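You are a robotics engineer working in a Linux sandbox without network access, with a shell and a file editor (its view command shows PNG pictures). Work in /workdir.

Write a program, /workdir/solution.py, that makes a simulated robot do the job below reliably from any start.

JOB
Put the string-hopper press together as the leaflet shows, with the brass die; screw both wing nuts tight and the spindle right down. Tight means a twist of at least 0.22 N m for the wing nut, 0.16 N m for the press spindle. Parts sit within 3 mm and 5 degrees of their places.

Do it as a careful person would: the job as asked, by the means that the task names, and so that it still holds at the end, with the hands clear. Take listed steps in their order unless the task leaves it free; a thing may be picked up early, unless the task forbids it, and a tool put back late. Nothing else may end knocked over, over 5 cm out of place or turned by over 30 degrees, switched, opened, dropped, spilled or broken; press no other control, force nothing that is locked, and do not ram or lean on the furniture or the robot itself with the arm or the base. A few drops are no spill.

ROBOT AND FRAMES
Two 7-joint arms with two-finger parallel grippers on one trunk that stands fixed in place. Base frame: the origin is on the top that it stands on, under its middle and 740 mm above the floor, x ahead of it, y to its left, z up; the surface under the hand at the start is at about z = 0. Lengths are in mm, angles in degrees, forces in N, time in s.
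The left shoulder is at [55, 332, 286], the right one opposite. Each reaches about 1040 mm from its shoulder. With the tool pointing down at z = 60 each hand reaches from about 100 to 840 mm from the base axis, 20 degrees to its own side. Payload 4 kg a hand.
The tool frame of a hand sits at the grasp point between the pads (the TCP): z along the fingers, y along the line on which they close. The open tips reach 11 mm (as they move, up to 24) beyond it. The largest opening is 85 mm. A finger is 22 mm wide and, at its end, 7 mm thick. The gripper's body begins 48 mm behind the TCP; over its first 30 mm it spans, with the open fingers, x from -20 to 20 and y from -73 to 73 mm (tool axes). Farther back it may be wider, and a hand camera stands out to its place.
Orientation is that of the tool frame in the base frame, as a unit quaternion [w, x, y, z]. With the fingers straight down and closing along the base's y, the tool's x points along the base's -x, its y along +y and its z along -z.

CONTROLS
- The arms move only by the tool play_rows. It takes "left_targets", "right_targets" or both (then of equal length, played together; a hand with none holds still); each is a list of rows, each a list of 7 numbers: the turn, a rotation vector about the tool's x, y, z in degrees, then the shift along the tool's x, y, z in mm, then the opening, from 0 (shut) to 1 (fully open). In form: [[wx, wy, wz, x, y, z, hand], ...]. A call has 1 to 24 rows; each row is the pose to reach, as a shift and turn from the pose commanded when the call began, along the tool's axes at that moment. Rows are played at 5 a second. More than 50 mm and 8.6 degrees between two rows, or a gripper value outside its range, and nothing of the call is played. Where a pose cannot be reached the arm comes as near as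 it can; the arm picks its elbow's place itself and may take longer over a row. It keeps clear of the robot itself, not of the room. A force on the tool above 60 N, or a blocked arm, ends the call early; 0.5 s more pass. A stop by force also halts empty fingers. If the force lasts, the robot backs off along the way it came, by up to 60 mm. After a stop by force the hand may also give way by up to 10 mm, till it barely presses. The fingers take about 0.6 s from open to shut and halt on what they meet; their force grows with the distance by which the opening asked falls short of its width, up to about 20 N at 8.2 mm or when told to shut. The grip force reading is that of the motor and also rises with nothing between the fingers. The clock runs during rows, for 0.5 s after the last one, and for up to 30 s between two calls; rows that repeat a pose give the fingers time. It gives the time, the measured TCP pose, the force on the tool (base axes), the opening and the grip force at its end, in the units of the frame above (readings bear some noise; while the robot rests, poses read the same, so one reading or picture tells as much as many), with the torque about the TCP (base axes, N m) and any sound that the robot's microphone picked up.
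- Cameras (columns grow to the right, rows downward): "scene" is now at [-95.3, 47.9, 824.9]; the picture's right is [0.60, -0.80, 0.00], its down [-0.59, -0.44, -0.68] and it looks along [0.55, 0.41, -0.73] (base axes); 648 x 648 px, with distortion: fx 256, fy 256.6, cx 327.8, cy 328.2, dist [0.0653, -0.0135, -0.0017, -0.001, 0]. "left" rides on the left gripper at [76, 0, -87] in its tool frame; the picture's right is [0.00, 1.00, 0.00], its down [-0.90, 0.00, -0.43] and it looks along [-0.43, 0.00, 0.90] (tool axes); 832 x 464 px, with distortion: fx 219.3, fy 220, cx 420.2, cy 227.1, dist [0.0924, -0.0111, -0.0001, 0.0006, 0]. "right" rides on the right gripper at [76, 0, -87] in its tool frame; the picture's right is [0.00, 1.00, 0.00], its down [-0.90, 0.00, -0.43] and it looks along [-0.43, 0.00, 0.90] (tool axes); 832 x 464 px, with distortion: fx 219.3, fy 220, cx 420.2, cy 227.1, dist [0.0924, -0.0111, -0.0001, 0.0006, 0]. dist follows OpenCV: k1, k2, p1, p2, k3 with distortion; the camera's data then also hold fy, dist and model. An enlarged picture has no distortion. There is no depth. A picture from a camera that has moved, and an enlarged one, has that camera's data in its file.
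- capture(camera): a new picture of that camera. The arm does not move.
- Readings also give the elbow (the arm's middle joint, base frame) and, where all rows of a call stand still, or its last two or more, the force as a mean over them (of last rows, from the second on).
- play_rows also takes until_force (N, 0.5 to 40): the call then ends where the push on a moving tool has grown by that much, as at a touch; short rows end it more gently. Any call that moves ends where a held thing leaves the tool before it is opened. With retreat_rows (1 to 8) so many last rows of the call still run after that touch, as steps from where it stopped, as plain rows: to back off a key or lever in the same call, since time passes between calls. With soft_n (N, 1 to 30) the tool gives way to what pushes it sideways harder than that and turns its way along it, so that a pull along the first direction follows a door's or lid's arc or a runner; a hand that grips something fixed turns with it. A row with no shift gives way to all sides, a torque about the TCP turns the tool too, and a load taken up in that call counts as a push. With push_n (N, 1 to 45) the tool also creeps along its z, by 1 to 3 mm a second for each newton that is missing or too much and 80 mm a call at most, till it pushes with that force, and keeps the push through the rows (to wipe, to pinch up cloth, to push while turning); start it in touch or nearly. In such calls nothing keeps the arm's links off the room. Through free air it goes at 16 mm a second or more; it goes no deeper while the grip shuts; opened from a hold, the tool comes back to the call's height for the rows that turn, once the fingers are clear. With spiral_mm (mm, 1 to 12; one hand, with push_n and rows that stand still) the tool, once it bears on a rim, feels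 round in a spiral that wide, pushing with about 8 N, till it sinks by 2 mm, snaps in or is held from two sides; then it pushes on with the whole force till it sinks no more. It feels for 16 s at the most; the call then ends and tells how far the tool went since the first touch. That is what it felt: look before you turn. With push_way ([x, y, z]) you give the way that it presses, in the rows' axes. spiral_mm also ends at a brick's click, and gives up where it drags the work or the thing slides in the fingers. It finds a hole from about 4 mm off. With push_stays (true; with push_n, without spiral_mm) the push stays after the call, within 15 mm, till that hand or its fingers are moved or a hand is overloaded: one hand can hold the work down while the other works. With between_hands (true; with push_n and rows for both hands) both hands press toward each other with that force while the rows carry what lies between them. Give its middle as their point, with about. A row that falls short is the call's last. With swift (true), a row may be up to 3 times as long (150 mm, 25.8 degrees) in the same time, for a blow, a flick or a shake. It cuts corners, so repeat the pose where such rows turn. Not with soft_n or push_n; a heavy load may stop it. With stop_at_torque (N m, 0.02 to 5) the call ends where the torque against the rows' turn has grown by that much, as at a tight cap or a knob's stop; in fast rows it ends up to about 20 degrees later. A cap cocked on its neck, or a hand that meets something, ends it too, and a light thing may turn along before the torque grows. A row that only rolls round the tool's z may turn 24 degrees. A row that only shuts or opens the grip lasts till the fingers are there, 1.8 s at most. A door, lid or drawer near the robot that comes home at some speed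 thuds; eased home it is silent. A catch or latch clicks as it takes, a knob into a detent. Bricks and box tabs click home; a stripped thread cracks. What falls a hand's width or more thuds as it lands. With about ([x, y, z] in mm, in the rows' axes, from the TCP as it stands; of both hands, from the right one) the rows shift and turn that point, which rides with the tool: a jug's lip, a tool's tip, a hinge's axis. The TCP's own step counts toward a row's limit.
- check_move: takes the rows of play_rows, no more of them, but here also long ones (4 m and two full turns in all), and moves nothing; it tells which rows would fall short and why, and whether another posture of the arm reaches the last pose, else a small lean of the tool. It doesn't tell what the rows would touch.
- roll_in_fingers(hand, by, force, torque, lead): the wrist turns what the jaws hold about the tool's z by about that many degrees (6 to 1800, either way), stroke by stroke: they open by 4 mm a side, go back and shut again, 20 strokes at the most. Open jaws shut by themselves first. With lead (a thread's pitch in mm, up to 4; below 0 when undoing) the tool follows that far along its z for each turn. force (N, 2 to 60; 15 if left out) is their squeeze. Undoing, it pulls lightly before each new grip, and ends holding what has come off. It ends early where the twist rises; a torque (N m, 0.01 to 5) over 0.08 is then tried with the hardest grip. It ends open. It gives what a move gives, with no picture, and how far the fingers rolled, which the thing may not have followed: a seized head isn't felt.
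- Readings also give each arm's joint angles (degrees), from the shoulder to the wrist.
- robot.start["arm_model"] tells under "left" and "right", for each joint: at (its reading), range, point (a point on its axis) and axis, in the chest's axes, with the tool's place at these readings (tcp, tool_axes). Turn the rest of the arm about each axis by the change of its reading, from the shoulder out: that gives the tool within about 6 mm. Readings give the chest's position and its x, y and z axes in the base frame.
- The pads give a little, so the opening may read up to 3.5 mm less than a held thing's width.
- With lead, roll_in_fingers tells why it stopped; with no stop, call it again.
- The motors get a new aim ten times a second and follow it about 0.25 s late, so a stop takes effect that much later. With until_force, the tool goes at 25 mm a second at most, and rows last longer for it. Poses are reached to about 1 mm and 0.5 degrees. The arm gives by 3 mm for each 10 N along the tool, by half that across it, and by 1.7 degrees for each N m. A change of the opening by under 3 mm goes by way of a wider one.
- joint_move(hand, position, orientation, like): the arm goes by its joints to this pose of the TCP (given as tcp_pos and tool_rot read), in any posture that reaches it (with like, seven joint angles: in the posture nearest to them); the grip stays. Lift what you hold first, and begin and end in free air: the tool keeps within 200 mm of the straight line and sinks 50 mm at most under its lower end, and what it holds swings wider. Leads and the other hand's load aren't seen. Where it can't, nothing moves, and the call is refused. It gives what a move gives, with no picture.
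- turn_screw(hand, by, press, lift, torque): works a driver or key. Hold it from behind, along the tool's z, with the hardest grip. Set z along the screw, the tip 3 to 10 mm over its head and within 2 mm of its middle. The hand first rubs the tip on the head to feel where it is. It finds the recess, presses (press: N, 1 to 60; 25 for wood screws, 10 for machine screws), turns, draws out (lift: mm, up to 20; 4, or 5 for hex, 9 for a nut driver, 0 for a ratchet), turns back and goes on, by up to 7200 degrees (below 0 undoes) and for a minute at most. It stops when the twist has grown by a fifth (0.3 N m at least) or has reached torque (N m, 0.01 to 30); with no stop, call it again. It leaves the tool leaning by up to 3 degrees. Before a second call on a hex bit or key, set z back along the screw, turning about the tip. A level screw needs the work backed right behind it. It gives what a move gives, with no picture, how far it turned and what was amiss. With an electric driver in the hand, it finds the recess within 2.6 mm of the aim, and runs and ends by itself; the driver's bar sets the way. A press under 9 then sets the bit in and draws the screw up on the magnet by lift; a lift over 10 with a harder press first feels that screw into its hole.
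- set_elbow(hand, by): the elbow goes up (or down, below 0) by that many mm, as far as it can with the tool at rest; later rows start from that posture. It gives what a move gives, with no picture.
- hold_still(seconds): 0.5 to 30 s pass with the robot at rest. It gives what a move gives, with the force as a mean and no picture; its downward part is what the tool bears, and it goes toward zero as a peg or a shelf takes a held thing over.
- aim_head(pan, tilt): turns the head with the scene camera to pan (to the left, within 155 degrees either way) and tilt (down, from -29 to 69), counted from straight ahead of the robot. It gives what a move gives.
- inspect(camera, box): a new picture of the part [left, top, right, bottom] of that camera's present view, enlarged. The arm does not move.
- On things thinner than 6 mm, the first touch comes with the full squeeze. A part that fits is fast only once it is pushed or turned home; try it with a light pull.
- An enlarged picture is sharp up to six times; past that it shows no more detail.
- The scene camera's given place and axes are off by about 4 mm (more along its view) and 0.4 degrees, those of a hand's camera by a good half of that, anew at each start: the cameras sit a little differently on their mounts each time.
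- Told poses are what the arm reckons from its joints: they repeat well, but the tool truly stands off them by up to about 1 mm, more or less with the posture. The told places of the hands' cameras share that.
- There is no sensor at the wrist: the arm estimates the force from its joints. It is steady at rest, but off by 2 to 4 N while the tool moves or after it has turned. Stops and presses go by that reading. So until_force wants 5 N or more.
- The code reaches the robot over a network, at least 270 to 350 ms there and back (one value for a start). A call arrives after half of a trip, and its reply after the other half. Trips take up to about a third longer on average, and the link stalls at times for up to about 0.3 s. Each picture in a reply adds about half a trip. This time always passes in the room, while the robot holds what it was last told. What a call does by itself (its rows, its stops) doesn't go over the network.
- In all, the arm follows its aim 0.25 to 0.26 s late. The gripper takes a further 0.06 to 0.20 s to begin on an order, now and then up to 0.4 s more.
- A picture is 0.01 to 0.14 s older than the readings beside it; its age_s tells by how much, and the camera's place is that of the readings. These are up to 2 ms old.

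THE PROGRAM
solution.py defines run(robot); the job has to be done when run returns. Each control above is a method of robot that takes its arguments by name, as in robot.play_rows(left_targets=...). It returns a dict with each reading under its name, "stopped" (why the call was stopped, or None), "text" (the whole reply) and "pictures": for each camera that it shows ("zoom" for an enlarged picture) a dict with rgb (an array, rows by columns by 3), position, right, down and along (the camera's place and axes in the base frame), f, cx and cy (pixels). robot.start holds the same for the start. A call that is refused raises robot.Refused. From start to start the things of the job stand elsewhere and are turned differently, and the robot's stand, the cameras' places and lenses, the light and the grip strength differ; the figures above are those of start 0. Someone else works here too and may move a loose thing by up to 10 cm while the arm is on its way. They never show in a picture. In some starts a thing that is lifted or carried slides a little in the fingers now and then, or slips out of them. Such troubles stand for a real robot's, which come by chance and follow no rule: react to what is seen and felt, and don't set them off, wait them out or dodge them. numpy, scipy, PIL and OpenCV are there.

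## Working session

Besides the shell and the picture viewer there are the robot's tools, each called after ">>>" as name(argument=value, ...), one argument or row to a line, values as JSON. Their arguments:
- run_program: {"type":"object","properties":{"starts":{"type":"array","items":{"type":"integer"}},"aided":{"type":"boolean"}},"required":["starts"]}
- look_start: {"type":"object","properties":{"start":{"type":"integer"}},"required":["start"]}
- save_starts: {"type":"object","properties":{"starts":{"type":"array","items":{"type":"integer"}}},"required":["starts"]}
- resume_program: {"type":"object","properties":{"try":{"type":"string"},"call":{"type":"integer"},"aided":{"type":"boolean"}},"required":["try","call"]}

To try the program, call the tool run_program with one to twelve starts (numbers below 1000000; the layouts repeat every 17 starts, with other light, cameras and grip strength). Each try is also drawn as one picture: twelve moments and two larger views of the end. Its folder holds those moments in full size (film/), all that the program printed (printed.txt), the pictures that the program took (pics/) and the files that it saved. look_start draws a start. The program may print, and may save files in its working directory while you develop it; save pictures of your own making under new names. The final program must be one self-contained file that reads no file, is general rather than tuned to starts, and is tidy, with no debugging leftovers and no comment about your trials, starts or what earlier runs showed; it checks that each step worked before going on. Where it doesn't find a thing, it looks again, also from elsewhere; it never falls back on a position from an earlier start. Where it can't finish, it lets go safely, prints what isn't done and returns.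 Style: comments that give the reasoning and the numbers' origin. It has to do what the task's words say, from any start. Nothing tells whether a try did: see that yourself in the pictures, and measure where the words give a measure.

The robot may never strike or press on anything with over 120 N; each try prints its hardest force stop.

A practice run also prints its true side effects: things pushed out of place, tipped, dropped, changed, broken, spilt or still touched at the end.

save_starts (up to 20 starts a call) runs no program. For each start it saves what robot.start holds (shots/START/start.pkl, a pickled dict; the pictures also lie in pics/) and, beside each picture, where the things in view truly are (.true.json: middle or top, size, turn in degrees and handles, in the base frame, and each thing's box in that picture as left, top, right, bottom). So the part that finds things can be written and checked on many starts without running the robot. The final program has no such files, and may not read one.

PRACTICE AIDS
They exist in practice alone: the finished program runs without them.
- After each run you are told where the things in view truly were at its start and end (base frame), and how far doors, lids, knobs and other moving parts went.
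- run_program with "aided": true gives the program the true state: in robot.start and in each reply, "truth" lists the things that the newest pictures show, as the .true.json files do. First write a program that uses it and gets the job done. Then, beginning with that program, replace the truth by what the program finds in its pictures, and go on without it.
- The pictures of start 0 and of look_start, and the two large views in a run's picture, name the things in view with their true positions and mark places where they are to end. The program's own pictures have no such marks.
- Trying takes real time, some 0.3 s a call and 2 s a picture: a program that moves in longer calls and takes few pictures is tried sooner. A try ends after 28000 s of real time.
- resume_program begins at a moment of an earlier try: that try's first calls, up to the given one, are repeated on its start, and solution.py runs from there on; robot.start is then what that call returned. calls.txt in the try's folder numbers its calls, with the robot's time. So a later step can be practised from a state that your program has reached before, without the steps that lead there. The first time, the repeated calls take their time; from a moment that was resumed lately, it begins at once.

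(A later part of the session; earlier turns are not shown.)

```bash
cd /workdir; cat src/k_job.py
```

```text
# ---------------------------------------------------------------------------------------------
# The job.
# ---------------------------------------------------------------------------------------------

SAFE_HEIGHT = 360.0  # of the TCP: as high as the hands start, and well above the leaflets
PARK_HEIGHT = 420.0
TOUCH = 6.0  # N; the force reading is off by up to 4
# N m. The torque reading drifts by up to 0.3 as the wrist turns, so less can't be felt, and that
# much comes on top of the 0.22 that the job asks. From about 1 on, the whole press would turn.
SNUG, TIGHT = 0.3, 0.6


def stand_in_scene(robot):
    """Roughly where the head's camera sees the stand."""
    picture = robot.start["pictures"]["scene"]
    for pan in (45, -45, 0, 90, -90, None):
        poses, scores = guesses(STAND, np.eye(4), View(picture, told_camera(picture)), (0, 0), 1000)
        if len(scores) and scores[0] > 0.44:  # its pictures on the leaflet get up to 0.4
            return poses[0]
        if pan is not None:
            robot.aim_head(pan=pan, tilt=50)
            picture = robot.capture(camera="scene")["pictures"]["scene"]
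    raise Trouble("the stand is nowhere to be seen")


class Job:
    def __init__(self, robot, things):
        self.robot, self.things, self.stand = robot, things, things[0]
        self.stand.pose = stand_in_scene(robot)
        self.arms = sorted((Arm(robot, side) for side in ("left", "right")),
                           key=lambda arm: length(arm.shoulder - place_of(self.stand.pose)))
        self.cameras = {arm: HandCamera(arm) for arm in self.arms}
        self.room = Room(things, [arm.shoulder for arm in self.arms])
        self.planner = Planner(self.arms, self.room)
        self.arm = self.arms[0]  # one arm works at a time, if it can the one nearer to the stand
        self.held = self.grasp = self.picked_at = None

    @property
    def camera(self):
        return self.cameras[self.arm]

    def park(self, arm):
        """The far arm is out of the way straight ahead; the near one has to turn to its outer side."""
        aside = 80 * np.sign(arm.shoulder[1]) if arm is self.arms[0] else 0
        arm.cross_over(arm.over(arm.shoulder + apply(turn(z=aside), X), PARK_HEIGHT))
        arm.parked = True

    def change_to(self, arm):
        if arm is not self.arm:
            self.fly(self.arm.over(place_of(self.arm.pose), SAFE_HEIGHT))
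            self.park(self.arm)
            self.arm, arm.parked = arm, False
            for pose in self.viewpoints(self.stand, 150, SAFE_HEIGHT, 180):
                arm.cross_over(pose)
                self.camera.measure_mount()
                if self.camera.measured:
                    break

    # Looking.

    def viewpoints(self, thing, radius, height, first=45):
        middle = place_of(thing.pose)
        angles = heading(middle - self.arm.shoulder) + first + np.arange(0, 360, 90)
        return [self.arm.over(middle + apply(turn(z=angle), radius * X), height) for angle in angles]

    def survey(self):
        """Gets the other arm out of the way and looks at the table from all round the stand."""
        self.park(self.arms[1])
        points = []
        for pose in self.viewpoints(self.stand, 230, SAFE_HEIGHT):
            views = []
            for aside in (shift(y=50), shift(-50), shift()):
                self.arm.cross_over(pose @ aside)
                if not views:
                    self.camera.measure_mount()
                views.append(self.camera.wide())
            points.append(edge_points(views[2], views[:2]))
            for thing in self.things:
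                if not thing.found:
                    self.scan(thing, views[2])
        self.room.add_clutter(np.vstack(points))

    def recognise(self, thing, point, expected=()):
        """Whether an enlarged picture shows the thing near the point, in one of the expected
        poses or at rest; if so, its pose is noted."""
        shape, others = self.room.shape_and_others(thing)
        view = self.camera.close_up(point, length(shape.points - coloured_middle(shape)).max() + 15)

        def credited(fit, bonus):  # what is expected or usual needs a little less to be believed
            return fit._replace(proof=bonus * fit.proof)

        fits = [credited(fit, 1.3) for pose in expected
                if (fit := fitted(shape, pose, view, [1.5, 1.5, 2, 1, 1, 5], others)).seen > 0.2]
        near_plate = thing is not self.stand and length((point - place_of(self.stand.pose))[:2]) < 130
        for level, rest in itertools.product((0, PLATE_TOP) if near_plate else (0,), thing.rests):
            fits += [credited(fit, 1.35 if rest is thing.rests[0] else 1.15)
                     for fit in sightings(shape, shift(z=level) @ rest, view, point, others) if fit.seen > 0.6]
        twins = [apply(pose, shape.middle) for other, pose in others if other is shape]
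        fits = [fit for fit in fits if all(length(apply(fit.pose, shape.middle) - twin) > 15 for twin in twins)]
        if not fits:
            return False
        best = max(fits, key=lambda fit: fit.proof)
        for _ in range(2):
            if best.match < thing.least_match + 0.1:  # it may lean on something
                leaning = fitted(shape, best.pose, view, [2, 2, 2, 10, 10, 8], others)
                if leaning.match > best.match + 0.05 and abs(shape.foot(leaning.pose) - shape.foot(best.pose)) < 5:
                    best = leaning
        if best.match > thing.least_match:
            self.room.place(thing, best.pose)
        return best.match > thing.least_match

    def scan(self, thing, view):
        """Whether one of the likeliest patches of colour in the view turns out to be the thing."""
        middle, (shape, others) = place_of(self.stand.pose), self.room.shape_and_others(thing)
        rests = thing.rests[:1 if thing.pose is None else 2]
        poses, scores = map(np.concatenate, zip(
            *(guesses(shape, rest, view, middle, 500, others) for rest in rests)))
        poses = poses[np.argsort(-scores)[:np.sum(scores > 0.3)]]
        return any(self.recognise(thing, apply(poses[i], coloured_middle(shape))) for i in
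                   itertools.islice(distinct(shape, poses, shape.radius), 3 if thing.pose is None else 5))

    def look_at(self, thing):
        """Whether the thing is about where it is taken to be, or has dropped from there into place."""
        self.arm.settle()
        poses, seat = [thing.pose], self.stand.pose @ thing.seat
        if thing is not self.stand and length((place_of(thing.pose) - place_of(seat))[:2]) < 25:
            poses += [seat @ shift(z=height) @ turned for height in sorted({0, thing.loose})
                      for turned in HEADINGS[:12 if thing.pitch else 1]]
        thing.found = self.recognise(thing, apply(poses[-1], coloured_middle(thing.shape)), poses)
        return thing.found

    def search(self, thing):
        """Looks for a thing from here, from round its last place, then from round the stand."""
        near = [] if thing.pose is None else [None, *self.viewpoints(thing, 130, 250 + thing.pose[2, 3] / 2, 180)]
        for pose in (*near, *self.viewpoints(self.stand, 280, 300, 0),
                     *self.viewpoints(self.stand, 200, SAFE_HEIGHT)):
            if pose is not None:
                self.fly(pose)
                self.arm.grip(0 if self.held else FULLY_OPEN)
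            if (near and self.look_at(thing)) or self.scan(thing, self.camera.wide()):
                return
        raise Lost(f"the {thing.name} is nowhere to be seen")

    def measure_stand(self, point, radius):
        """Puts the stand's pose right, most exactly at this point of it, by a look at so many mm
        round that point."""
        shape, others = self.room.shape_and_others(self.stand)
        if self.held:
            others.append((self.held.shape, self.arm.pose @ inverse(self.grasp.pose)))
        middle = apply(self.stand.pose, point)
        # It stands upright, but seems to lean by as much as the camera's told axes are off.
        fit = refitted(shape, self.stand.pose, self.camera.close_up(middle, radius),
                       [0.8, 0.8, 0.5, 0.3, 0.3, 0.4], [4, 4, 0.5, 0.3, 0.3, 3], others, shift(*middle))
        if fit.match < self.stand.least_match:
            self.stand.found = False
            raise Trouble("the stand is not where it was")
        self.room.place(self.stand, shift(*apply(fit.pose, point)) @ turn(z=heading(fit.pose[:, 0]))
                        @ shift(*-point))

    def measure_grasp(self):
        """Finds how the held part sits between the fingers, where it may have slid and swung."""
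        shape, pose = self.held.shape, self.arm.pose @ inverse(self.grasp.pose)
        view = self.camera.close_up(apply(pose, shape.points), 5)
        pads = self.arm.pose @ shift(z=tips_ahead(self.grasp.width) - 7)
        fit = refitted(shape, pose, view, [0.4, 0.3, 0.4, 0.7, 1, 0.7], [3, 0.5, 3, 2, 10, 2], frame=pads)
        if fit.match < self.held.least_match - 0.1:
            raise Trouble("it has shifted in the fingers")
        self.grasp = self.grasp._replace(pose=inverse(fit.pose) @ self.arm.pose)

    def height_on_press(self, part):
        """How far above its seat the part stands; infinite if it is beside it or askew."""
        pose = inverse(self.stand.pose @ part.seat) @ part.pose
        in_line = length(pose[:2, 3]) < 3 and angle_between(pose[:3, 2], Z) < 5 and pose[2, 3] > -4
        return pose[2, 3] if in_line else np.inf

    # Handling.

    def fly(self, goal):
        """Takes the hand through the air; what it holds is carried low, in case it slips."""
        bodies = [(np.eye(4), hand_room(self.arm.width))]
        if self.held:
            points = self.held.shape.points
            bodies.append((inverse(self.grasp.pose), np.array([[points.min(0), points.max(0)]])))
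        for floor in (35 if self.held else 100, 160, 280):
            way = self.planner.way(self.arm, goal, bodies, self.held, floor)
            if self.arm.can_follow(way):
                return self.arm.go(way, mm=30 if self.held else 40)
        raise Trouble("the arm finds no way there")

    def pick(self, part, grasp, pose):
        self.fly(pose @ shift(z=-HOVER))
        for back, how in ((NEAR, {"mm": 20}), (0, {"mm": 5, "until_force": 2 * TOUCH})):
            same = self.look_at(part) and [new for new in part.pose @ part.symmetries @ grasp.pose
                                           if within(new, pose, 8, 7.6)]
            if not same:
                raise Trouble("it is not where it was")
            pose = same[0]
            self.arm.go([pose @ shift(z=-back - NEAR), pose @ shift(z=-back)],
                        opening=grasp.width + FINGER_PLAY, **how)
        self.arm.grip(0)
        self.held, self.grasp = part, grasp._replace(pose=inverse(part.pose) @ self.arm.pose)
        part.found, self.picked_at = False, pose
        if not self.still_holding():
            self.let_go()
            raise Trouble("the fingers did not close on it")

    def still_holding(self):
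        return abs(self.arm.width - self.grasp.width) < 3

    def let_go(self):
        self.held.pose, self.held = self.arm.pose @ inverse(self.grasp.pose), None
        self.arm.grip(self.grasp.width + FINGER_PLAY)
        self.arm.go([self.arm.pose @ shift(z=-NEAR)], mm=15)

    def lower(self, pose):
        """Goes down toward the pose until the held part touches."""
        stopped = self.arm.move([pose], mm=2.5, until_force=TOUCH)
        if not self.still_holding():
            raise Trouble(stopped or "it slipped out")

    def put(self, part):
        """Takes the held part to the press, or to the table if this grasp doesn't get it there."""
        move = self.planner.next_move(part, (self.arm, self.grasp))
        if move.to_press:
            self.insert(part, inverse(self.stand.pose) @ move.goal @ inverse(self.grasp.pose))
        else:
            self.set_down(move.goal)

    def set_down(self, pose):
        self.fly(shift(z=20) @ pose)
        self.lower(shift(z=-6) @ pose)
        self.let_go()

    def insert(self, part, goal):
        """Leads the held part to the goal, a pose in the stand's frame."""
        def tool_at(height):
            return self.stand.pose @ shift(z=height - part.led_to) @ goal @ self.grasp.pose

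        # The part and its place are seen from the same pose, so that errors of the camera cancel.
        self.fly(tool_at(part.entry + 25))
        self.arm.settle()
        self.measure_grasp()
        self.measure_stand(apply(part.seat, part.entry * Z), part.shape.radius + 25)
        self.arm.go_exactly(tool_at(part.entry + 4))
        self.lower(tool_at(part.led_to if part.led_to > part.loose else part.led_to - 4))
        if self.arm.pose[2, 3] > tool_at(part.led_to + 3)[2, 3]:
            raise Trouble("it met something on its way in")
        if part.shape is NUT:
            self.start_thread(part)
        self.let_go()

    # Screwing.

    def stroke(self, part, angle, torque=SNUG, degrees=8):
        """Turns what the fingers hold clockwise and follows its thread down. Returns how far,
        and whether the torque was reached."""
        start, axis = self.arm.pose, place_of(self.stand.pose @ part.seat)
        poses = [turned_about(axis, shift(z=-part.pitch * a / 360) @ turn(z=-a), start)
                 for a in np.linspace(0, angle, 2 + int(angle / degrees))[1:]]
        stopped = self.arm.move(poses, degrees=degrees, stop_at_torque=torque)
        if stopped and "torque" not in stopped:
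            raise Trouble(stopped)
        return (heading(start[:, 0]) - heading(self.arm.pose[:, 0]) + 90) % 360 - 90, bool(stopped)

    def start_thread(self, nut):
        """Gives the held nut half a turn and tries with a light pull whether it has caught."""
        self.stroke(nut, 180)
        if not self.arm.move([shift(z=6) @ self.arm.pose], mm=1, until_force=TOUCH):
            raise Trouble("its thread did not catch")

    def screw_down(self, part):
        """Turns a part that stands on its thread, half a turn to each new grip, until it is tight."""
        grasp, opening, clear = part.grasps[0], 54.0, shift(z=24)  # free of wings and of the handle

        def tool_at(height, angle):
            return self.planner.stroke_start(self.arm, part, height) @ turn(z=-angle) @ grasp.pose

        def measured_height():
            self.arm.settle()
            self.measure_stand(apply(part.seat, part.entry * Z), 70)
            if not self.look_at(part) or self.height_on_press(part) > part.loose + 3:
                raise Trouble("it does not stand on its thread")
            return self.height_on_press(part)

        at, snug = 180, False
        self.change_to(self.planner.screwing_arm(part))
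        self.fly(shift(z=NEAR) @ tool_at(part.loose, at))
        self.arm.grip(opening)
        height = measured_height()
        angle = heading(tool_at(0, 0)[:, 0]) - heading(part.pose[:, 0])
        for _ in range(int(2 * part.loose / part.pitch) + 8):
            back = 45 if snug else 12
            angle = (angle + back) % 180 - back  # the part is the same after half a turn
            self.arm.go([*(clear @ tool_at(height, a) for a in np.linspace(at, angle, 3)),
                         tool_at(height, angle)], mm=15, degrees=12)
            self.arm.grip(0)
            if self.arm.width < grasp.width - 3:
                raise Trouble("the fingers did not close on it")
            # The fresh grip after a stroke that ended snug tries, slowly, for the full torque.
            turned, stopped = (self.stroke(part, 68, TIGHT, 3) if snug
                               else self.stroke(part, max(180 - angle, 30)))
            at = angle = angle + turned
            height = max(0, height - part.pitch * turned / 360)
            self.arm.grip(opening)
            if snug and stopped:
                break
            snug = stopped
        else:
            raise Trouble("it does not get tight")
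        self.arm.go([shift(z=NEAR) @ self.arm.pose], mm=15)
        part.pose = self.stand.pose @ part.seat
        if measured_height() > 2.5:
            raise Lost(f"the {part.name} is stuck before it is down")

    # The whole.

    def mount(self, part):
        """Does, again and again, what is next for the part as things stand, until it is in place."""
        misses = 0
        for _ in range(16):
            try:
                for thing in (self.stand, part):
                    if not thing.found and thing is not self.held:
                        self.search(thing)
                if not self.held and self.height_on_press(part) < part.loose + 2.5:
                    if part.pitch:
                        self.screw_down(part)
                    part.mounted, part.seat = True, inverse(self.stand.pose) @ part.pose
                    return
                if not self.held:
                    move = self.planner.next_move(part)
                    if move.arm.parked:
                        self.change_to(move.arm)
                        continue
                    self.pick(part, move.grasp, move.start)
                    misses = 0
                if misses < 3:
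                    self.put(part)
                else:
                    self.set_down(self.picked_at)
            except Trouble as trouble:
                print(f"{part.name}: {trouble}; trying again")
                misses, part.found = misses + 1, False
                self.recover()
        raise Lost(f"the {part.name} would not go into its place")

    def recover(self):
        """Takes note of a part that has fallen, and gets the hand off whatever it has met."""
        self.arm.settle()
        if self.held and not self.still_holding():
            x, y, _ = place_of(self.arm.pose)
            self.held.pose, self.held = shift(x, y) @ self.held.rests[0], None
        if not self.held and self.arm.opening == 0:
            self.arm.grip(self.arm.width + FINGER_PLAY)
        self.arm.move([shift(z=15) @ self.arm.pose if self.held else self.arm.pose @ shift(z=-30)], mm=10)

    def finish(self):
        """Leaves nothing in the hand, and the hand clear of everything."""
        if self.held:
            self.set_down(self.picked_at)
        self.fly(self.arm.over(place_of(self.arm.pose), SAFE_HEIGHT))


def run(robot):
    things, job = things_in_order(), None
    try:
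        job = Job(robot, things)
        job.survey()
        for part in things[1:]:
            job.mount(part)
    except (Trouble, Lost, robot.Refused) as reason:
        print(f"Stopped: {reason}")
    try:
        if job:
            job.finish()
    except (Trouble, robot.Refused) as reason:
        print(f"The hand could not be taken clear: {reason}")
    undone = [part.name for part in things[1:] if not part.mounted]
    print("Not done: " + ", ".join(undone) if undone else "The press is put together and tight.")
```

```bash
cd /workdir; cat src/a_geometry.py src/b_solids.py src/c_parts.py src/d_views.py
```

```text
import itertools
from collections import namedtuple
from copy import copy
from functools import cache, cached_property

import cv2
import numpy as np
from scipy.spatial import ConvexHull, KDTree
from scipy.spatial.transform import Rotation

# ---------------------------------------------------------------------------------------------
# Poses: 4 x 4 matrices. Lengths in mm, angles in degrees.
# ---------------------------------------------------------------------------------------------

X, Y, Z = np.eye(3)


def shift(x=0.0, y=0.0, z=0.0):
    pose = np.eye(4)
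    pose[:3, 3] = x, y, z
    return pose


def turn(x=0.0, y=0.0, z=0.0):
    """The pose that turns by this rotation vector."""
    pose = np.eye(4)
    pose[:3, :3] = cv2.Rodrigues(np.radians([x, y, z]))[0]
    return pose


def turn_of(pose):
    """The rotation vector of a pose, or of each in a stack of poses."""
    return np.degrees(Rotation.from_matrix(pose[..., :3, :3]).as_rotvec())


def inverse(pose):
    return np.linalg.inv(pose)


def place_of(pose):
    return pose[..., :3, 3]


def apply(pose, points):
    return np.asarray(points, float) @ pose[:3, :3].T + pose[:3, 3]


def length(vectors):
    return np.linalg.norm(vectors, axis=-1)


def unit(vectors):
    return vectors / np.maximum(length(vectors), 1e-9)[..., None]


def heading(vector):
    return np.degrees(np.arctan2(vector[1], vector[0]))


def wrapped(angle, period=360.0):
    return (angle + period / 2) % period - period / 2


def angle_between(a, b):
    return np.degrees(np.arccos(np.clip(unit(a) @ unit(b), -1, 1)))


def turned_about(point, rotation, pose):
    """The pose after a turn (in base axes) about a point."""
    return shift(*point) @ rotation @ shift(*-np.asarray(point)) @ pose


def within(a, b, mm, degrees):
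    miss = inverse(a) @ b
    return length(place_of(miss)) <= mm and length(turn_of(miss)) <= degrees




# ---------------------------------------------------------------------------------------------
# Solids. One description of a thing serves for finding it in pictures and for keeping clear of it.
# ---------------------------------------------------------------------------------------------


class Section:
    """A plane figure, with a table of signed distances to its border (below 0 inside)."""

    def __init__(self, corners):
        self.corners = np.array(corners, float)
        self.cell = max(0.1, np.ptp(self.corners, axis=0).max() / 500)
        self.low = self.corners.min(0) - 60 * self.cell
        self.size = (np.ptp(self.corners, axis=0) / self.cell).astype(int) + 121
        inside = np.zeros(self.size[::-1], np.uint8)
        cv2.fillPoly(inside, [np.round((self.corners - self.low) / self.cell).astype(np.int32)], 1)
        self.table = self.cell * (cv2.distanceTransform(1 - inside, cv2.DIST_L2, 5)
                                  - cv2.distanceTransform(inside, cv2.DIST_L2, 5) + inside)

    def distance(self, a, b):
        a, b = (a - self.low[0]) / self.cell, (b - self.low[1]) / self.cell
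        column, row = np.clip(a, 0, self.size[0] - 1), np.clip(b, 0, self.size[1] - 1)
        return (self.table[(row + 0.5).astype(int), (column + 0.5).astype(int)]
                + self.cell * np.sqrt((a - column) ** 2 + (b - row) ** 2))


def along_line(a, b, step):
    """Points spread over a line, each with the line's direction (N x 6)."""
    count = max(1, int(length(b - a) / step + 0.37))
    share = (np.arange(count)[:, None] + 0.5) / count
    return np.hstack([a + share * (b - a), np.tile(unit(b - a), (count, 1))])


def along_circle(radius, z, step):
    count = max(10, int(2 * np.pi * radius / step))
    angle = np.arange(count) * 2 * np.pi / count
    c, s = np.cos(angle), np.sin(angle)
    return np.stack([radius * c, radius * s, np.full(count, z), -s, c, 0 * c], 1)


class Turned:
    """A body of revolution about its z; the profile is a closed line of (radius, z)."""

    def __init__(self, material, profile, pose=np.eye(4)):
        self.material, self.pose, self.profile = material, pose, np.array(profile, float)
        solid = self.profile[:, 0].min() == 0
        mirrored = self.profile[::-1] * [-1, 1]
        self.section = Section(np.vstack([self.profile, mirrored]) if solid else self.profile)

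    def distance(self, p):
        return self.section.distance(np.sqrt(p[..., 0] ** 2 + p[..., 1] ** 2), p[..., 2])

    def rims(self, step):
        return [along_circle(r, z, step) for r, z in self.profile if r > 0]

    def flanks(self, eye, step):
        """The lines along which the eye grazes the cylinders and cones."""
        lines, reach = [], np.hypot(eye[0], eye[1]) + 1e-9
        for (r0, z0), (r1, z1) in zip(self.profile, np.roll(self.profile, -1, 0)):
            if min(r0, r1) > 0 and abs(z1 - z0) > 2:
                cosine = (r0 + (r1 - r0) * (eye[2] - z0) / (z1 - z0)) / reach
                for side in (-1, 1) if abs(cosine) < 1 else ():
                    angle = np.arctan2(eye[1], eye[0]) + side * np.arccos(cosine)
                    out = np.array([np.cos(angle), np.sin(angle), 0])
                    lines.append(along_line(r0 * out + z0 * Z, r1 * out + z1 * Z, step))
        return lines

    def skin(self, step):
        rings = np.vstack([along_line(a, b, step)[:, :2]
                           for a, b in zip(self.profile, np.roll(self.profile, -1, 0))])
        return np.vstack([along_circle(r, z, step)[:, :3] for r, z in rings if r > 0])


class Slab:
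    """A plane figure in x and y, drawn out from z0 to z1."""

    def __init__(self, material, corners, z0, z1, pose=np.eye(4)):
        self.material, self.pose, self.z0, self.z1 = material, pose, z0, z1
        self.section = Section(corners)
        flat = np.pad(self.section.corners, ((0, 0), (0, 1)))
        self.sides = list(zip(flat, np.roll(flat, -1, 0)))

    def distance(self, p):
        across = self.section.distance(p[..., 0], p[..., 1])
        along = np.maximum(self.z0 - p[..., 2], p[..., 2] - self.z1)
        return (np.sqrt(np.maximum(across, 0) ** 2 + np.maximum(along, 0) ** 2)
                + np.minimum(np.maximum(across, along), 0))

    def rims(self, step):
        lines = [along_line(a + z * Z, b + z * Z, step)
                 for a, b in self.sides for z in (self.z0, self.z1)]
        for (a, b), (_, c) in zip(self.sides, self.sides[1:] + self.sides[:1]):
            if angle_between(b - a, c - b) > 60:  # gentler corners only stand for a curve
                lines.append(along_line(b + self.z0 * Z, b + self.z1 * Z, step))
        return lines

    def flanks(self, eye, step):
        return []

    def skin(self, step):
        low, high = self.section.corners.min(0), self.section.corners.max(0)
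        x, y = np.meshgrid(*(along_line(low[[i]], high[[i]], step)[:, 0] for i in (0, 1)))
        face = np.stack([x, y, 0 * x], -1)[self.section.distance(x, y) < 0]
        border = np.vstack([along_line(a, b, step)[:, :3] for a, b in self.sides])
        levels = along_line(self.z0 * Z, self.z1 * Z, step)[:, :3]
        return np.vstack([face + self.z0 * Z, face + self.z1 * Z] + [border + z for z in levels])


def moved(solid, pose):
    other = copy(solid)
    other.pose = pose @ solid.pose
    return other


def rectangle(x0, x1, y0, y1, radius=0):
    if not radius:
        return [(x0, y0), (x1, y0), (x1, y1), (x0, y1)]
    middles = rectangle(x0 + radius, x1 - radius, y0 + radius, y1 - radius)
    return [(x + radius * np.cos(a), y + radius * np.sin(a)) for k, (x, y) in enumerate(middles)
            for a in np.radians(180 + 90 * k + np.linspace(0, 90, 6))]


class Shape:
    """A rigid thing made of solids. period: the least turn about its z that leaves it as it
    was, 0 if it is round."""

    def __init__(self, name, solids, period=180, step=None):
        self.name, self.solids, self.period = name, solids, period
        self.into = [inverse(solid.pose) for solid in solids]
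        self.rim_points = {}
        corners = self.rims(3.0)[:, :3]
        self.middle = (corners.min(0) + corners.max(0)) / 2
        self.radius = length(corners - self.middle).max()
        self.step = step or np.clip(self.radius / 14, 1.5, 5.0)  # some hundred points on the edges
        skins = [apply(solid.pose, solid.skin(2 * self.step)) for solid in solids]
        materials = np.concatenate([[s.material] * len(k) for s, k in zip(solids, skins)])
        bare = self.distance(np.vstack(skins)) > -0.5
        self.skin, self.materials = np.vstack(skins)[bare], materials[bare]
        self.points = np.vstack([self.skin, corners])

    def distance(self, points):
        return np.min([solid.distance(apply(into, points))
                       for solid, into in zip(self.solids, self.into)], 0)

    def foot(self, pose):
        return apply(pose, self.points)[:, 2].min()

    @staticmethod
    def gathered(solids_and_lines):
        lines = [moved_edges(solid.pose, line) for solid, some in solids_and_lines for line in some]
        return np.vstack(lines + [np.zeros((0, 6))])

    def rims(self, step):
        if step not in self.rim_points:
            self.rim_points[step] = self.gathered((s, s.rims(step)) for s in self.solids)
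        return self.rim_points[step]

    def edges(self, eye):
        """All points, with directions, where a picture taken from the eye may show an edge."""
        flanks = self.gathered((solid, solid.flanks(apply(into, eye), self.step))
                               for solid, into in zip(self.solids, self.into))
        return np.vstack([self.rims(self.step), flanks])

    def hides(self, points, eye, margin=-0.25):
        """Whether the shape, grown by the margin, stands between the eye and each point."""
        rays = unit(eye - points)
        nearest = np.sum((self.middle - points) * rays, 1)
        gone = np.maximum(nearest - self.radius - abs(margin), 0.0)
        end = np.minimum(nearest + self.radius + abs(margin), length(eye - points))
        hidden = np.zeros(len(points), bool)
        miss = length(points + nearest[:, None] * rays - self.middle)
        going = np.flatnonzero((miss < self.radius + abs(margin)) & (gone < end))
        while len(going):
            free = self.distance(points[going] + gone[going, None] * rays[going]) - margin
            hidden[going] = free < 0
            gone[going] += np.maximum(free, np.minimum(0.6 + 0.3 * gone[going], 2 * self.step))
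            going = going[(free >= 0) & (gone[going] < end[going])]
        return hidden


def moved_edges(pose, edges):
    return np.hstack([apply(pose, edges[:, :3]), edges[:, 3:] @ pose[:3, :3].T])
# ---------------------------------------------------------------------------------------------
# The press and the gripper, as measured in enlarged pictures. z runs up from each part's foot.
# ---------------------------------------------------------------------------------------------

STUD = 72.0  # from the middle of the press to each stud
PLATE_TOP = 13.5
BOTH_SIDES = (np.eye(4), turn(z=180))

STAND = Shape("stand", [
    Slab("red", rectangle(-100, 100, -70, 70, 25), 0, PLATE_TOP),
    Turned("red", [(22, 58), (36, 58), (36, 72), (31.6, 72), (29.6, 70), (29.6, 66), (22, 66)]),
    *(solid for side in BOTH_SIDES for solid in (
        Slab("red", rectangle(34, 64, -10, 10), 59, 65, side),
        Turned("red", [(0, 13), (13.5, 13), (11, 66.5), (9.5, 68), (0, 68)], side @ shift(STUD)),
        Turned("steel", [(0, 67), (7.5, 67), (7.5, 169), (4, 169), (4, 192.3), (3, 194), (0, 194)],
               side @ shift(STUD))))])
DIE = Shape("brass die", [
    Turned("brass", [(0, 0), (27.8, 0), (29, 1.2), (29, 16), (27.35, 16), (26.1, 14.85),
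                     (26.1, 3), (0, 3)])], period=0)
BARREL = Shape("barrel", [
    Turned("brass", [(22.6, 0), (25.5, 0), (25.5, 56), (23.8, 56), (22.6, 54.9)])], period=0)
PISTON = Shape("piston", [
    Turned("wood", [(0, 0), (20.5, 0), (22, 1.5), (22, 14), (20, 16), (12, 16), (12, 70), (0, 70)]),
    Turned("brass", [(0, 70), (12, 70), (12, 71), (11, 72), (0, 72)])], period=0)
BRIDGE = Shape("bridge", [
    Slab("red", rectangle(-86, 86, -13, 13), 0, 16),
    Turned("brass", [(7.4, 15.9), (12.5, 15.9), (12.5, 22), (9.2, 22), (7.4, 20.2)]),
    *(Turned("red", [(0, 0), (4.6, 0), (4.6, 16), (0, 16)], side @ shift(STUD))  # the holes' rims
      for side in BOTH_SIDES)])
BRIDGE_SEAT = shift(z=169)
STAND_AND_BRIDGE = Shape("stand", STAND.solids + [moved(s, BRIDGE_SEAT) for s in BRIDGE.solids])
NUT = Shape("wing nut", [
    Turned("brass", [(4.3, 0), (9.5, 0), (9.5, 12), (4.3, 12)]),
    *(Slab("brass", rectangle(-5.1, 5.1, -10.5, 10.5, 4.8), -1.95, 1.95,
           side @ shift(13.85, 0, 14.45) @ turn(y=18) @ turn(x=90)) for side in BOTH_SIDES)])
SPINDLE = Shape("spindle", [
    Turned("steel", [(0, 0), (4.4, 0), (6.7, 3), (6.7, 48), (12, 48), (12, 53.4), (7, 53.4),
                     (7, 81), (0, 81)]),
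    Turned("wood", [(0, -45), (7, -45), (9, -43), (9, 43), (7, 45), (0, 45)],
           shift(z=81) @ turn(y=90))], step=3.0)

# The fully open pads, each a rubber face on a plate, in the tool frame.
PAD_OUTLINE = rectangle(-11, 11, -26, 11.5)[:2] + rectangle(-11, 11, -26, 11.5, 4.7)[12:]
OPEN_PADS = Shape("pads", [Slab("black", PAD_OUTLINE, inner, outer, side @ turn(x=90))
                           for side in BOTH_SIDES for inner, outer in ((42.7, 44.25), (44.25, 49.3))])


def tips_ahead(width):
    """How far the finger tips reach beyond the TCP: the fingers swing on links of 57 mm."""
    return np.sqrt(57.15 ** 2 - (width / 2 - 5.4) ** 2) - 31.9


def hand_boxes(width):
    """Boxes round the hand (lowest and highest corner, tool frame). The two pads come first;
    the first ten boxes are those in front of the hand's camera."""
    y, tip = width / 2, tips_ahead(width)
    finger = [((-11, y, tip - 37.5), (11, y + 7, tip)),
              ((-8, y + 7, tip - 42), (8, y + 14, tip - 6)),
              ((-19.5, min(y + 2, y / 3 + 7), -53), (19.5, y + 13, tip - 38.5)),
              ((-14, y, -53), (14, max(y + 32, y / 2 + 50), tip - 44.5))]
    fingers = [np.sort(np.array(box) * [1, side, 1], axis=0) for box in finger for side in (1, -1)]
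    links_palm_and_wrist = [((-x, -y, back), (x, y, front)) for x, y, back, front in (
        (14, max(66, y + 32), -89, -53), (20, 42, -98, -53), (15, 20, -53, -46),
        (37.5, 14, -360, -97), (28, 28, -360, -97), (14, 37.5, -360, -97))]
    cameras = [((-54, -16, -119), (-28, 16, -80)), ((36, -14, -125), (62, 14, -99)),
               ((61, -14, -114), (96, 14, -80)), ((36, -46, -166), (73, 46, -127))]
    return np.array(fingers + links_palm_and_wrist + cameras)


def corners_of(boxes):
    highest = np.array(list(itertools.product((False, True), repeat=3)))
    return np.where(highest, boxes[..., 1:, :], boxes[..., :1, :])


# ---------------------------------------------------------------------------------------------
# Pictures.
# ---------------------------------------------------------------------------------------------

FAINT_EDGE = 0.025  # change of the tones a pixel; about three times what the grain makes


def told_camera(picture):
    pose = shift(*picture["position"])
    pose[:3, :3] = np.transpose([picture["right"], picture["down"], picture["along"]])
    return pose


def lens_of(picture):
    return np.array([[picture["f"], 0, picture["cx"]],
                     [0, picture.get("fy", picture["f"]), picture["cy"]], [0, 0, 1]])


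def sampled(image, pixels):
    """The image's values at an array of pixels; 0 outside of it."""
    flat = pixels.reshape(-1, 2).astype(np.float32)
    block = np.pad(flat, ((0, -len(flat) % 256 or 256), (0, 0))).reshape(-1, 256, 2)
    values = cv2.remap(image, block, None, cv2.INTER_LINEAR).reshape(-1, *image.shape[2:])
    return values[:len(flat)].reshape(*pixels.shape[:-1], *image.shape[2:])


class View:
    """A picture freed of distortion, with its camera's pose. covers: the corners of boxes in
    front of the camera, whose part of the picture is of no use."""

    def __init__(self, picture, pose, covers=()):
        self.pose, self.eye, self.lens = pose, place_of(pose), lens_of(picture)
        self.projection = self.lens @ inverse(pose)[:3]
        self.rgb = picture["rgb"]
        usable = np.full(self.rgb.shape[:2], 255, np.uint8)
        if "dist" in picture:
            self.rgb, usable = (cv2.undistort(image, self.lens, np.array(picture["dist"], float))
                                for image in (self.rgb, usable))
        for corners in covers:
            cv2.fillConvexPoly(usable, cv2.convexHull(self.pixels(corners).astype(np.int32)), 0)
        self.usable = cv2.erode(usable, np.ones((7, 7)), borderValue=0)

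    def pixels(self, points):
        seen = apply(self.projection, points)
        return seen[..., :2] / np.maximum(seen[..., 2:], 1.0)

    def shows(self, points):
        return (sampled(self.usable, self.pixels(points)) == 255) & (
            (points - self.eye) @ self.pose[:3, 2] > 1)

    def rays(self, pixels):
        """Directions through the pixels, each one unit long along the camera's axis."""
        flat = np.concatenate([pixels, np.ones_like(pixels[..., :1])], -1)
        return flat @ np.linalg.inv(self.projection[:, :3]).T

    def mm_a_pixel(self, point):
        return (point - self.eye) @ self.pose[:3, 2] / self.lens[0, 0]

    def tones(self):
        """Logarithms of the colours, so that a contrast counts the same in shade and light."""
        return cv2.GaussianBlur(np.log(self.rgb + np.float32(8)), (0, 0), 0.9)

    @cached_property
    def slopes(self):
        """The products xx, xy and yy of the picture's gradient, summed over the colours."""
        tones, total = self.tones(), np.ones((1, 3))
        x, y = (cv2.Scharr(tones, -1, *order, scale=1 / 32) for order in ((1, 0), (0, 1)))
        return cv2.merge([cv2.transform(a * b, total) for a, b in ((x, x), (x, y), (y, y))])

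    @cached_property
    def likeness(self):
        """How much each pixel looks like each coloured material: from -1 to 1, 0 where unknown."""
        # Between the ratios red to green and green to blue, each material lies on a ray of its
        # own that starts at the table's grey.
        red, green, blue = cv2.split(self.tones())
        strength, hue = cv2.cartToPolar(red - green + 0.01, green - blue - 0.12, angleInDegrees=True)
        coloured, known = np.clip((strength - 0.13) / 0.15, 0, 1), self.usable > 0
        return {name: known * (2 * coloured * np.clip((half - abs(wrapped(hue - ray))) / 8, 0, 1) - 1)
                for name, ray, half in (("red", 5, 30), ("wood", 47, 21), ("brass", 71, 22))}

    def edges_across(self, pixels, normals, reach):
        """The offsets and weights of the five clearest edges that run across each normal."""
        steps = np.arange(-reach - 1, reach + 2, dtype=np.float32)
        xx, xy, yy = sampled(self.slopes, pixels[:, None] + steps[:, None] * normals[:, None]).T
        x, y = np.float32(normals.T)
        across = (xx * x * x + 2 * xy * x * y + yy * y * y).T
        steep = np.sqrt(np.maximum(across, 0))
        before, here, after = steep[:, :-2], steep[:, 1:-1], steep[:, 2:]
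        square = (across > 0.9 * (xx + yy).T)[:, 1:-1]  # to the normal, within 18 degrees
        weights = np.where(square & (here >= before) & (here > after),
                           here ** 2 / (here ** 2 + FAINT_EDGE ** 2), 0)
        offsets = steps[1:-1] + np.clip(
            (after - before) / (2 * np.abs(2 * here - before - after) + 1e-6), -0.5, 0.5)
        clearest = np.argpartition(-weights, 4, axis=1)[:, :5]
        return np.take_along_axis(offsets, clearest, 1), np.take_along_axis(weights, clearest, 1)
```

```bash
cd /workdir; cat src/e_finding.py src/f_arm.py src/g_camera.py
```

```text
# ---------------------------------------------------------------------------------------------
# Finding a part: its colours tell roughly where it lies, its edges tell exactly.
# ---------------------------------------------------------------------------------------------

# match: the share of the part's visible edges that the picture confirms; seen: the share of its
# edges that nothing else covers; proof: the mm of edge confirmed beyond what chance gives.
Sighting = namedtuple("Sighting", "pose match seen proof")
CHANCE_MATCH = 0.25  # what a wrong pose reaches once it has been fitted

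TRIAL_MOVES = np.vstack([np.zeros(6), np.random.default_rng(0).normal(size=(1200, 6))])


def covered(points, eye, others):
    """Whether any of the others, shapes with their poses, hides each point from the eye."""
    hidden = np.zeros(len(points), bool)
    for shape, pose in others:
        hidden |= shape.hides(apply(inverse(pose), points), apply(inverse(pose), eye))
    return hidden


def visible_edges(shape, pose, view, others):
    """The shape's edges that the view can show, and their share of those that face it."""
    eye = apply(inverse(pose), view.eye)
    edges = shape.edges(eye)
    facing = edges[~shape.hides(edges[:, :3], eye)]
    edges = facing[view.shows(apply(pose, facing[:, :3]))]
    edges = edges[~covered(apply(pose, edges[:, :3]), view.eye, others)]
    return edges, len(edges) / max(len(facing), 1)


def best_move(effects, offsets, weights, so_far, spread, noise):
    """The move, counted in standard deviations, that lays most edges on edges of the picture.
    effects: by how many pixels each of its six parts shifts each edge. Near edges are easily
    taken for one another, so many moves are tried and the best few are followed up."""
    def nearness(gaps, blur):
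        return weights * np.exp(-0.5 * (gaps / blur) ** 2)

    trials = spread * TRIAL_MOVES
    shifts = np.float32(trials @ effects.T)
    blur = max(2 * noise, 0.2 * shifts.std())
    table = nearness(offsets - blur / 2 * np.arange(-30, 31, dtype=np.float32)[:, None, None], blur)
    rows = np.clip(shifts * (2 / blur) + 30.5, 0, 60).astype(int)
    moves = trials[np.argsort(-np.take_along_axis(table.max(2), rows, 0).sum(1))[:8]]
    worth = 30 / len(effects) / noise ** 2  # errors of neighbouring edge points go together
    for width in np.geomspace(blur, 1.5 * noise, 6):
        pulls = nearness(offsets - (moves @ effects.T)[..., None], width)
        aims = offsets[np.arange(len(offsets)), pulls.argmax(2)]
        weighed = worth * pulls.max(2)[:, None, :] * effects.T
        moves = np.linalg.solve(weighed @ effects + np.eye(6),
                                weighed @ aims[..., None] - so_far[:, None])[..., 0]
    matches = nearness(offsets - (moves @ effects.T)[..., None], 2 * noise).max(2)
    best = np.argmax(matches.mean(1) - 0.003 * length(so_far + moves) ** 2)
    return moves[best], matches[best]


def fitted(shape, guess, view, doubt, others=(), frame=None):
    """The pose near the guess at which the shape's edges lie on those in the view. doubt: the
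    guess's standard deviations along and about the axes of the frame. others: shapes with their
    poses, which may cover it."""
    frame = shift(*apply(guess, shape.middle)) if frame is None else frame
    noise = np.hypot(0.4, 0.12 / view.mm_a_pixel(place_of(frame)))  # of the picture, of the model
    pose, so_far = guess, np.zeros(6)
    for spread in (1.0, 0.3, 0.05):
        edges, seen = visible_edges(shape, pose, view, others)
        if len(edges) < 20:
            return Sighting(guess, 0.0, 0.0, 0.0)
        points, along = np.hsplit(moved_edges(pose, edges), 2)
        pixels = view.pixels(points)
        normals = unit(view.pixels(points + 0.1 * along) - pixels) @ [[0, 1], [-1, 0]]

        def after(move):
            return frame @ shift(*(move * doubt)[:3]) @ turn(*(move * doubt)[3:]) @ inverse(frame) @ guess

        effects = np.transpose([100 * np.sum(
            (view.pixels(apply(after(so_far + nudge), edges[:, :3])) - pixels) * normals, 1)
            for nudge in np.eye(6) / 100])
        reach = int(min(90, 5 + 4 * noise + 2.5 * spread * np.median(length(effects))))
        move, matches = best_move(effects, *view.edges_across(pixels, normals, reach),
                                  so_far, spread, noise)
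        so_far = so_far + move
        pose = after(so_far)
    sizes = shape.step * length(np.cross(along, unit(points - view.eye)))
    return Sighting(pose, sizes @ matches / sizes.sum(), seen, sizes @ (matches - CHANCE_MATCH))


def refitted(shape, pose, view, doubt, doubt_if_moved, others=(), frame=None):
    """As fitted, for a thing that is taken to have moved only where that matches clearly better."""
    stayed, went = (fitted(shape, pose, view, each, others, frame) for each in (doubt, doubt_if_moved))
    return went if went.match > stayed.match + 0.12 and went.proof > stayed.proof else stayed


def spread_out(points, count):
    """So many of the points, each as far as can be from those before it."""
    chosen, gaps = [], length(points - points.mean(0))
    for _ in range(count):
        chosen.append(points[gaps.argmax()])
        gaps = np.minimum(gaps, length(points - chosen[-1]))
    return np.array(chosen)


ALL_WAYS = spread_out(unit(TRIAL_MOVES[1:, :3]), 50)


@cache
def colour_probes(shape):
    """The shape's main colour, points on that, and the facets of a hull a little outside it."""
    colour = max(("red", "wood", "brass"), key=list(shape.materials).count)
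    skin = shape.skin[shape.materials == colour]
    hull = ConvexHull(skin[(skin @ ALL_WAYS.T).argmax(0)] + (2 + shape.radius / 15) * ALL_WAYS)
    return colour, spread_out(skin, 48)[::-1], hull.points[hull.simplices], hull.equations[:, :3]


def coloured_middle(shape):
    return colour_probes(shape)[1].mean(0)


def guesses(shape, rest, view, around, reach, others=()):
    """Poses in which the shape would explain a patch of its colour, each with a score up to 1,
    the best first. rest: its pose at the origin, which is tried at all places and headings."""
    colour, inside, facets, normals = colour_probes(shape)
    outside, sizes = facets.mean(1), length(np.ptp(facets, axis=1))

    def likeness(places, points):
        seen = (np.float32(apply(view.projection, places))[:, None]
                + np.float32(points @ view.projection[:, :3].T))
        return sampled(view.likeness[colour], seen[..., :2] / seen[..., 2:])

    middle = apply(rest, coloured_middle(shape))
    line = np.arange(-reach, reach + 1, min(3 + shape.radius / 20, reach / 6))
    places = np.stack(np.meshgrid(line + around[0], line + around[1], 0.0), -1).reshape(-1, 3)
    places = places[view.shows(places + middle[2] * Z)]
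    places = places[likeness(places, along_circle(15, middle[2], 10)[:, :3]).max(1) > 0]
    places = places[~covered(places + middle[2] * Z, view.eye,
                             [other for other in others if colour_probes(other[0])[0] == colour])]
    poses, scores = [], []
    headings = shape.period if abs(rest[2, 2]) > 0.999 else 360
    for angle in np.arange(0, headings or 1, 8 if shape.radius > 60 else 15):
        pose = turn(z=angle) @ shift(*-middle[:2]) @ rest
        some = places[likeness(places, apply(pose, inside[:10])).mean(1) > -0.3]
        # Of the points outside, those count that lie beside the shape as the camera sees it.
        beside = sizes * np.maximum(0.4 - abs(unit(view.eye - some) @ pose[:3, :3] @ normals.T), 0)
        score = (likeness(some, apply(pose, inside)).mean(1)
                 - np.sum(beside * likeness(some, apply(pose, outside)), 1) / beside.sum(1)) / 2
        best = np.argsort(-score)[:60 if headings else 600]
        poses += [shift(*place) @ pose for place in some[best]]
        scores += list(score[best])
    order = np.argsort(scores)[::-1]
    return np.reshape(poses, (-1, 4, 4))[order], np.array(scores)[order]


def distinct(shape, poses, mm, degrees=180.0):
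    """The numbers of the poses that differ from all earlier ones by so much."""
    middles, left = poses[:, :3] @ [*shape.middle, 1], np.arange(len(poses))
    while len(left):
        first = left[0]
        yield first
        alike = poses[left, :3, 2] @ poses[first, :3, 2]
        if shape.period:
            alike = np.minimum(alike, np.abs(poses[left, :3, 0] @ poses[first, :3, 0]))
        left = left[(length(middles[left] - middles[first]) > mm)
                    | (alike < np.cos(np.radians(degrees)) - 1e-6)]


def sightings(shape, rest, view, point, others):
    """Fits of the shape, resting like this, to what the view shows in the direction of the point."""
    height = apply(rest, coloured_middle(shape))[2]
    around = view.eye + (point - view.eye) * (height - view.eye[2]) / (point[2] - view.eye[2])
    poses, scores = guesses(shape, rest, view, around, 15 + shape.radius / 6)
    aside = 2 + shape.radius / 30
    doubt = [aside, aside, 0.7, 0.3, 0.3, 5] if abs(rest[2, 2]) > 0.999 else [aside, aside, 2, 6, 6, 6]
    fits = [fitted(shape, poses[i], view, doubt, others)
            for i in itertools.islice(distinct(shape, poses[scores > 0.15], 15, 20), 3)]
    # A fit to a like thing of another size ends in the air or in the table.
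    return [fit for fit in fits if abs(shape.foot(fit.pose) - shape.foot(rest)) < 5]


# ---------------------------------------------------------------------------------------------
# One arm: what it can reach, and its moves.
# ---------------------------------------------------------------------------------------------

UPPER_ARM, FOREARM, WRIST_TO_TCP = 420.8, 314.3, 310.0  # from the joints in the arm model
FULLY_OPEN = 85.0
ROWS_A_CALL = 24


class Trouble(Exception):
    """A step did not go as it should; the text says how."""


class Lost(Exception):
    """The job can't be finished; the text says why."""


def stepped(start, poses, mm, degrees):
    """The way from start through the poses, cut into steps no longer than mm and degrees."""
    steps = []
    for a, b in zip([start, *poses], poses):
        way, rotation = place_of(inverse(a) @ b), turn_of(inverse(a) @ b)
        count = max(1, int(np.ceil(max(length(way) / mm, length(rotation) / degrees) - 0.02)))
        steps += [a @ shift(*way * share) @ turn(*rotation * share)
                  for share in np.arange(1, count + 1) / count]
    return steps


def as_rows(start, poses, opening):
    rows = [np.zeros(7)]
    for move in inverse(start) @ np.array(poses):
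        rotation = turn_of(move)
        if length(rotation - rows[-1][:3]) > 180:  # past half a turn, go on round the same way
            rotation -= 360 * unit(rotation)
        rows.append(np.hstack([rotation, place_of(move), np.clip(opening / FULLY_OPEN, 0, 1)]))
    return np.array(rows[1:]).tolist()


class Arm:
    def __init__(self, robot, side):
        self.robot, self.side = robot, side
        joints = np.array(robot.start["arm_model"][side]["point"]) + robot.start["chest position"]
        self.shoulder = np.array([*joints[0, :2], joints[1, 2]])
        self.note(robot.start)
        self.opening, self.parked, self.refused = FULLY_OPEN, False, []

    def note(self, reply):
        def reading(name):
            return np.array(reply[f"{self.side}_{name}"], float)

        self.pose = shift(*reading("tcp_pos"))
        self.pose[:3, :3] = Rotation.from_quat(np.roll(reading("tool_rot"), -1)).as_matrix()
        self.force, self.torque = reading("ft_force"), reading("torque")
        self.width = float(reading("width"))
        self.joints = reading("joint angles")
        self.joints[::2] *= 1 if self.side == "left" else -1  # the right arm counts these backwards
        return reply

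    def postures(self, poses):
        """For each pose, with the elbow straight up: the arm's heading, the bends of shoulder and
        elbow, and the wrist's roll, bend and roll."""
        wrist = place_of(poses) - WRIST_TO_TCP * poses[..., :3, 2] - self.shoulder
        span, bearing = length(wrist), np.arctan2(wrist[..., 1], wrist[..., 0])
        elbow = np.arccos(np.clip((span ** 2 - UPPER_ARM ** 2 - FOREARM ** 2)
                                  / (2 * UPPER_ARM * FOREARM), -1, 1))
        shoulder = np.arccos(wrist[..., 2] / span) - np.arctan2(
            FOREARM * np.sin(elbow), UPPER_ARM + FOREARM * np.cos(elbow))
        out = np.stack([np.cos(bearing), np.sin(bearing), 0 * bearing], -1)
        slope = (shoulder + elbow)[..., None]
        forearm = np.stack([out * np.cos(slope) - Z * np.sin(slope), np.cross(Z, out),
                            out * np.sin(slope) + Z * np.cos(slope)], -2)
        m = forearm @ poses[..., :3, :3]
        bent = np.where(m[..., 0, 2] < -0.5 * np.abs(m[..., 1, 2]), -1, 1)  # rather than roll > 115
        return np.degrees(np.stack([
            bearing, shoulder, elbow, np.arctan2(bent * m[..., 1, 2], bent * m[..., 0, 2]),
            bent * np.arccos(np.clip(m[..., 2, 2], -1, 1)),
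            np.arctan2(-bent * m[..., 2, 1], bent * m[..., 2, 0])], -1))

    def pose_in(self, posture):
        bearing, shoulder, elbow, roll, bend, tool_roll = posture
        return (shift(*self.shoulder) @ turn(z=bearing) @ turn(y=shoulder) @ shift(z=UPPER_ARM)
                @ turn(y=elbow) @ shift(z=FOREARM) @ turn(z=roll) @ turn(y=bend)
                @ turn(z=tool_roll + 180) @ shift(z=WRIST_TO_TCP))

    def strain(self, poses):
        """0 for a pose that comes easy, a few units near a joint's end, infinite out of reach."""
        angles = self.postures(poses)
        # Some degrees inside the joints' ranges. The last roll gets all the way round, since the
        # arm swings its elbow aside when that joint nears its end.
        spare = np.minimum(angles - [-150, -60, 14, -160, -60, -185],
                           [150, 115, 142, 160, 112, 185] - angles)
        near_ends = np.sum(np.clip(1 - spare / [20, 20, 10, 30, 15, 150], 0, 1) ** 2, -1)
        straight_wrist = np.clip(1 - angles[..., 4] / 25, 0, 1)  # where its two rolls race
        return np.where(spare.min(-1) < 0, np.inf, near_ends + 2 * straight_wrist)

    def over(self, point, height):
        """An easy upright pose, as nearly over the point as the arm gets at that height."""
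        out = np.asarray(point)[:2] - self.shoulder[:2]
        return (shift(*self.shoulder[:2], height) @ turn(z=np.clip(heading(out), -90, 90))
                @ shift(np.clip(length(out), 260, 590)) @ turn(x=180))

    def between(self, start, goal):
        """Poses from start to goal with each joint turning evenly, so that none meets its end."""
        a, b = self.postures(np.array([start, goal]))
        if abs(a[5]) > 120:
            a[5] = self.joints[6] + wrapped(a[5] - self.joints[6])
        poses = np.array([self.pose_in(a + (b - a) * share) for share in np.linspace(0, 1, 9)])
        moves = inverse(poses[:-1]) @ poses[1:]
        count = int(8 * max(length(place_of(moves)).max() / 30, length(turn_of(moves)).max() / 7.5))
        return np.array([self.pose_in(a + (b - a) * s) for s in np.linspace(0, 1, count + 2)])

    def can_follow(self, poses):
        """Asks the robot whether it would get through these poses from where it is."""
        some = [poses[int(i)] for i in np.linspace(0, len(poses) - 1, min(len(poses), ROWS_A_CALL))]
        rows = as_rows(self.pose, some, self.opening)
        return "fall short" not in self.robot.check_move(**{self.side + "_targets": rows})["text"]

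    def refuses(self, pose):
        """Whether the robot has said, now or before, that this arm can't come down to the pose.
        It is not asked about a parked arm, in whose way the other may just be."""
        if any(within(known, pose, 10, 5) for known in self.refused):
            return True
        above = shift(z=max(0, 150 - pose[2, 3])) @ pose
        if self.parked or self.can_follow([*self.between(self.pose, above), pose]):
            return False
        self.refused.append(pose)
        return True

    def move(self, poses, mm=40.0, degrees=8.0, opening=None, **stops):
        """Goes through the poses at so many mm and degrees a row; returns why it stopped, if so."""
        self.opening = self.opening if opening is None else opening
        start, steps = self.pose, stepped(self.pose, poses, mm, degrees)
        for some in np.array_split(steps, -(-len(steps) // ROWS_A_CALL)):
            rows = as_rows(start, some, self.opening)
            reply = self.note(self.robot.play_rows(**{self.side + "_targets": rows}, **stops))
            if reply["stopped"]:
                return reply["stopped"]
            start = some[-1]
        return None

    def go(self, poses, **how):
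        """A move that has to get to its end."""
        stopped = self.move(poses, **how)
        if stopped or not within(poses[-1], self.pose, 5, 3):
            raise Trouble(stopped or "the arm fell short of its pose")

    def cross_over(self, goal):
        """Goes at the goal's height, where nothing is in the way, and opens the hand fully."""
        self.go(self.between(shift(z=goal[2, 3] - self.pose[2, 3]) @ self.pose, goal), opening=FULLY_OPEN)
        self.settle()

    def grip(self, opening):
        self.move([self.pose], opening=opening)  # such a row lasts till the fingers are there

    def settle(self):
        self.note(self.robot.hold_still(seconds=0.5))

    def go_exactly(self, pose):
        """The joints stick by up to a millimetre; a move by what is missing takes most of it up."""
        for _ in range(3):
            self.go([pose, pose, pose], mm=15)
            if length((place_of(pose) - place_of(self.pose))[:2]) < 0.35:
                break


class HandCamera:
    """The camera on an arm. Its told place on the gripper is some mm off, so it is measured
    first against the pads, which have to be fully open for that."""

    def __init__(self, arm):
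        self.arm, self.robot = arm, arm.robot
        picture = self.robot.start["pictures"][arm.side]
        self.lens, self.distortion = lens_of(picture), np.array(picture.get("dist", [0.0] * 5), float)
        self.size = np.array(picture["rgb"].shape[1::-1])
        self.told_mount = self.mount = inverse(arm.pose) @ told_camera(picture)
        self.measured = False

    def measure_mount(self):
        if not self.measured:
            view = View(self.enlarged(apply(self.arm.pose, OPEN_PADS.points)), self.mount)
            pads = fitted(OPEN_PADS, np.eye(4), view, [3, 3, 4, 0.2, 0.2, 0.2])
            if pads.match > 0.6:
                self.mount, self.measured = inverse(pads.pose) @ self.mount, True

    def enlarged(self, points):
        seen = apply(inverse(self.arm.pose @ self.mount), points)
        slopes = np.clip(seen / np.maximum(seen[:, 2:], 1), [-1.8, -1.1, 1], [1.8, 1.1, 1])
        pixels = cv2.projectPoints(slopes, np.zeros(3), np.zeros(3), self.lens, self.distortion)[0]
        low = np.clip(pixels.min((0, 1)) - 8, 0, self.size - 40)
        high = np.clip(pixels.max((0, 1)) + 8, low + 40, self.size)
        box = [int(edge) for edge in (*low, *high)]
        return self.robot.inspect(camera=self.arm.side, box=box)["pictures"]["zoom"]

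    def view_of(self, picture):
        # The picture tells its axes more finely than the arm's reading does.
        tool = told_camera(picture) @ inverse(self.told_mount)
        tool[:3, 3] = place_of(self.arm.pose)
        return View(picture, tool @ self.mount, apply(tool, corners_of(hand_boxes(self.arm.width)[:10])))

    def wide(self):
        return self.view_of(self.robot.capture(camera=self.arm.side)["pictures"][self.arm.side])

    def close_up(self, points, margin):
        """An enlarged view of the points and of so many mm round them."""
        around = np.reshape(points, (-1, 1, 3)) + margin * ALL_WAYS[:20]
        return self.view_of(self.enlarged(np.vstack(around)))
```

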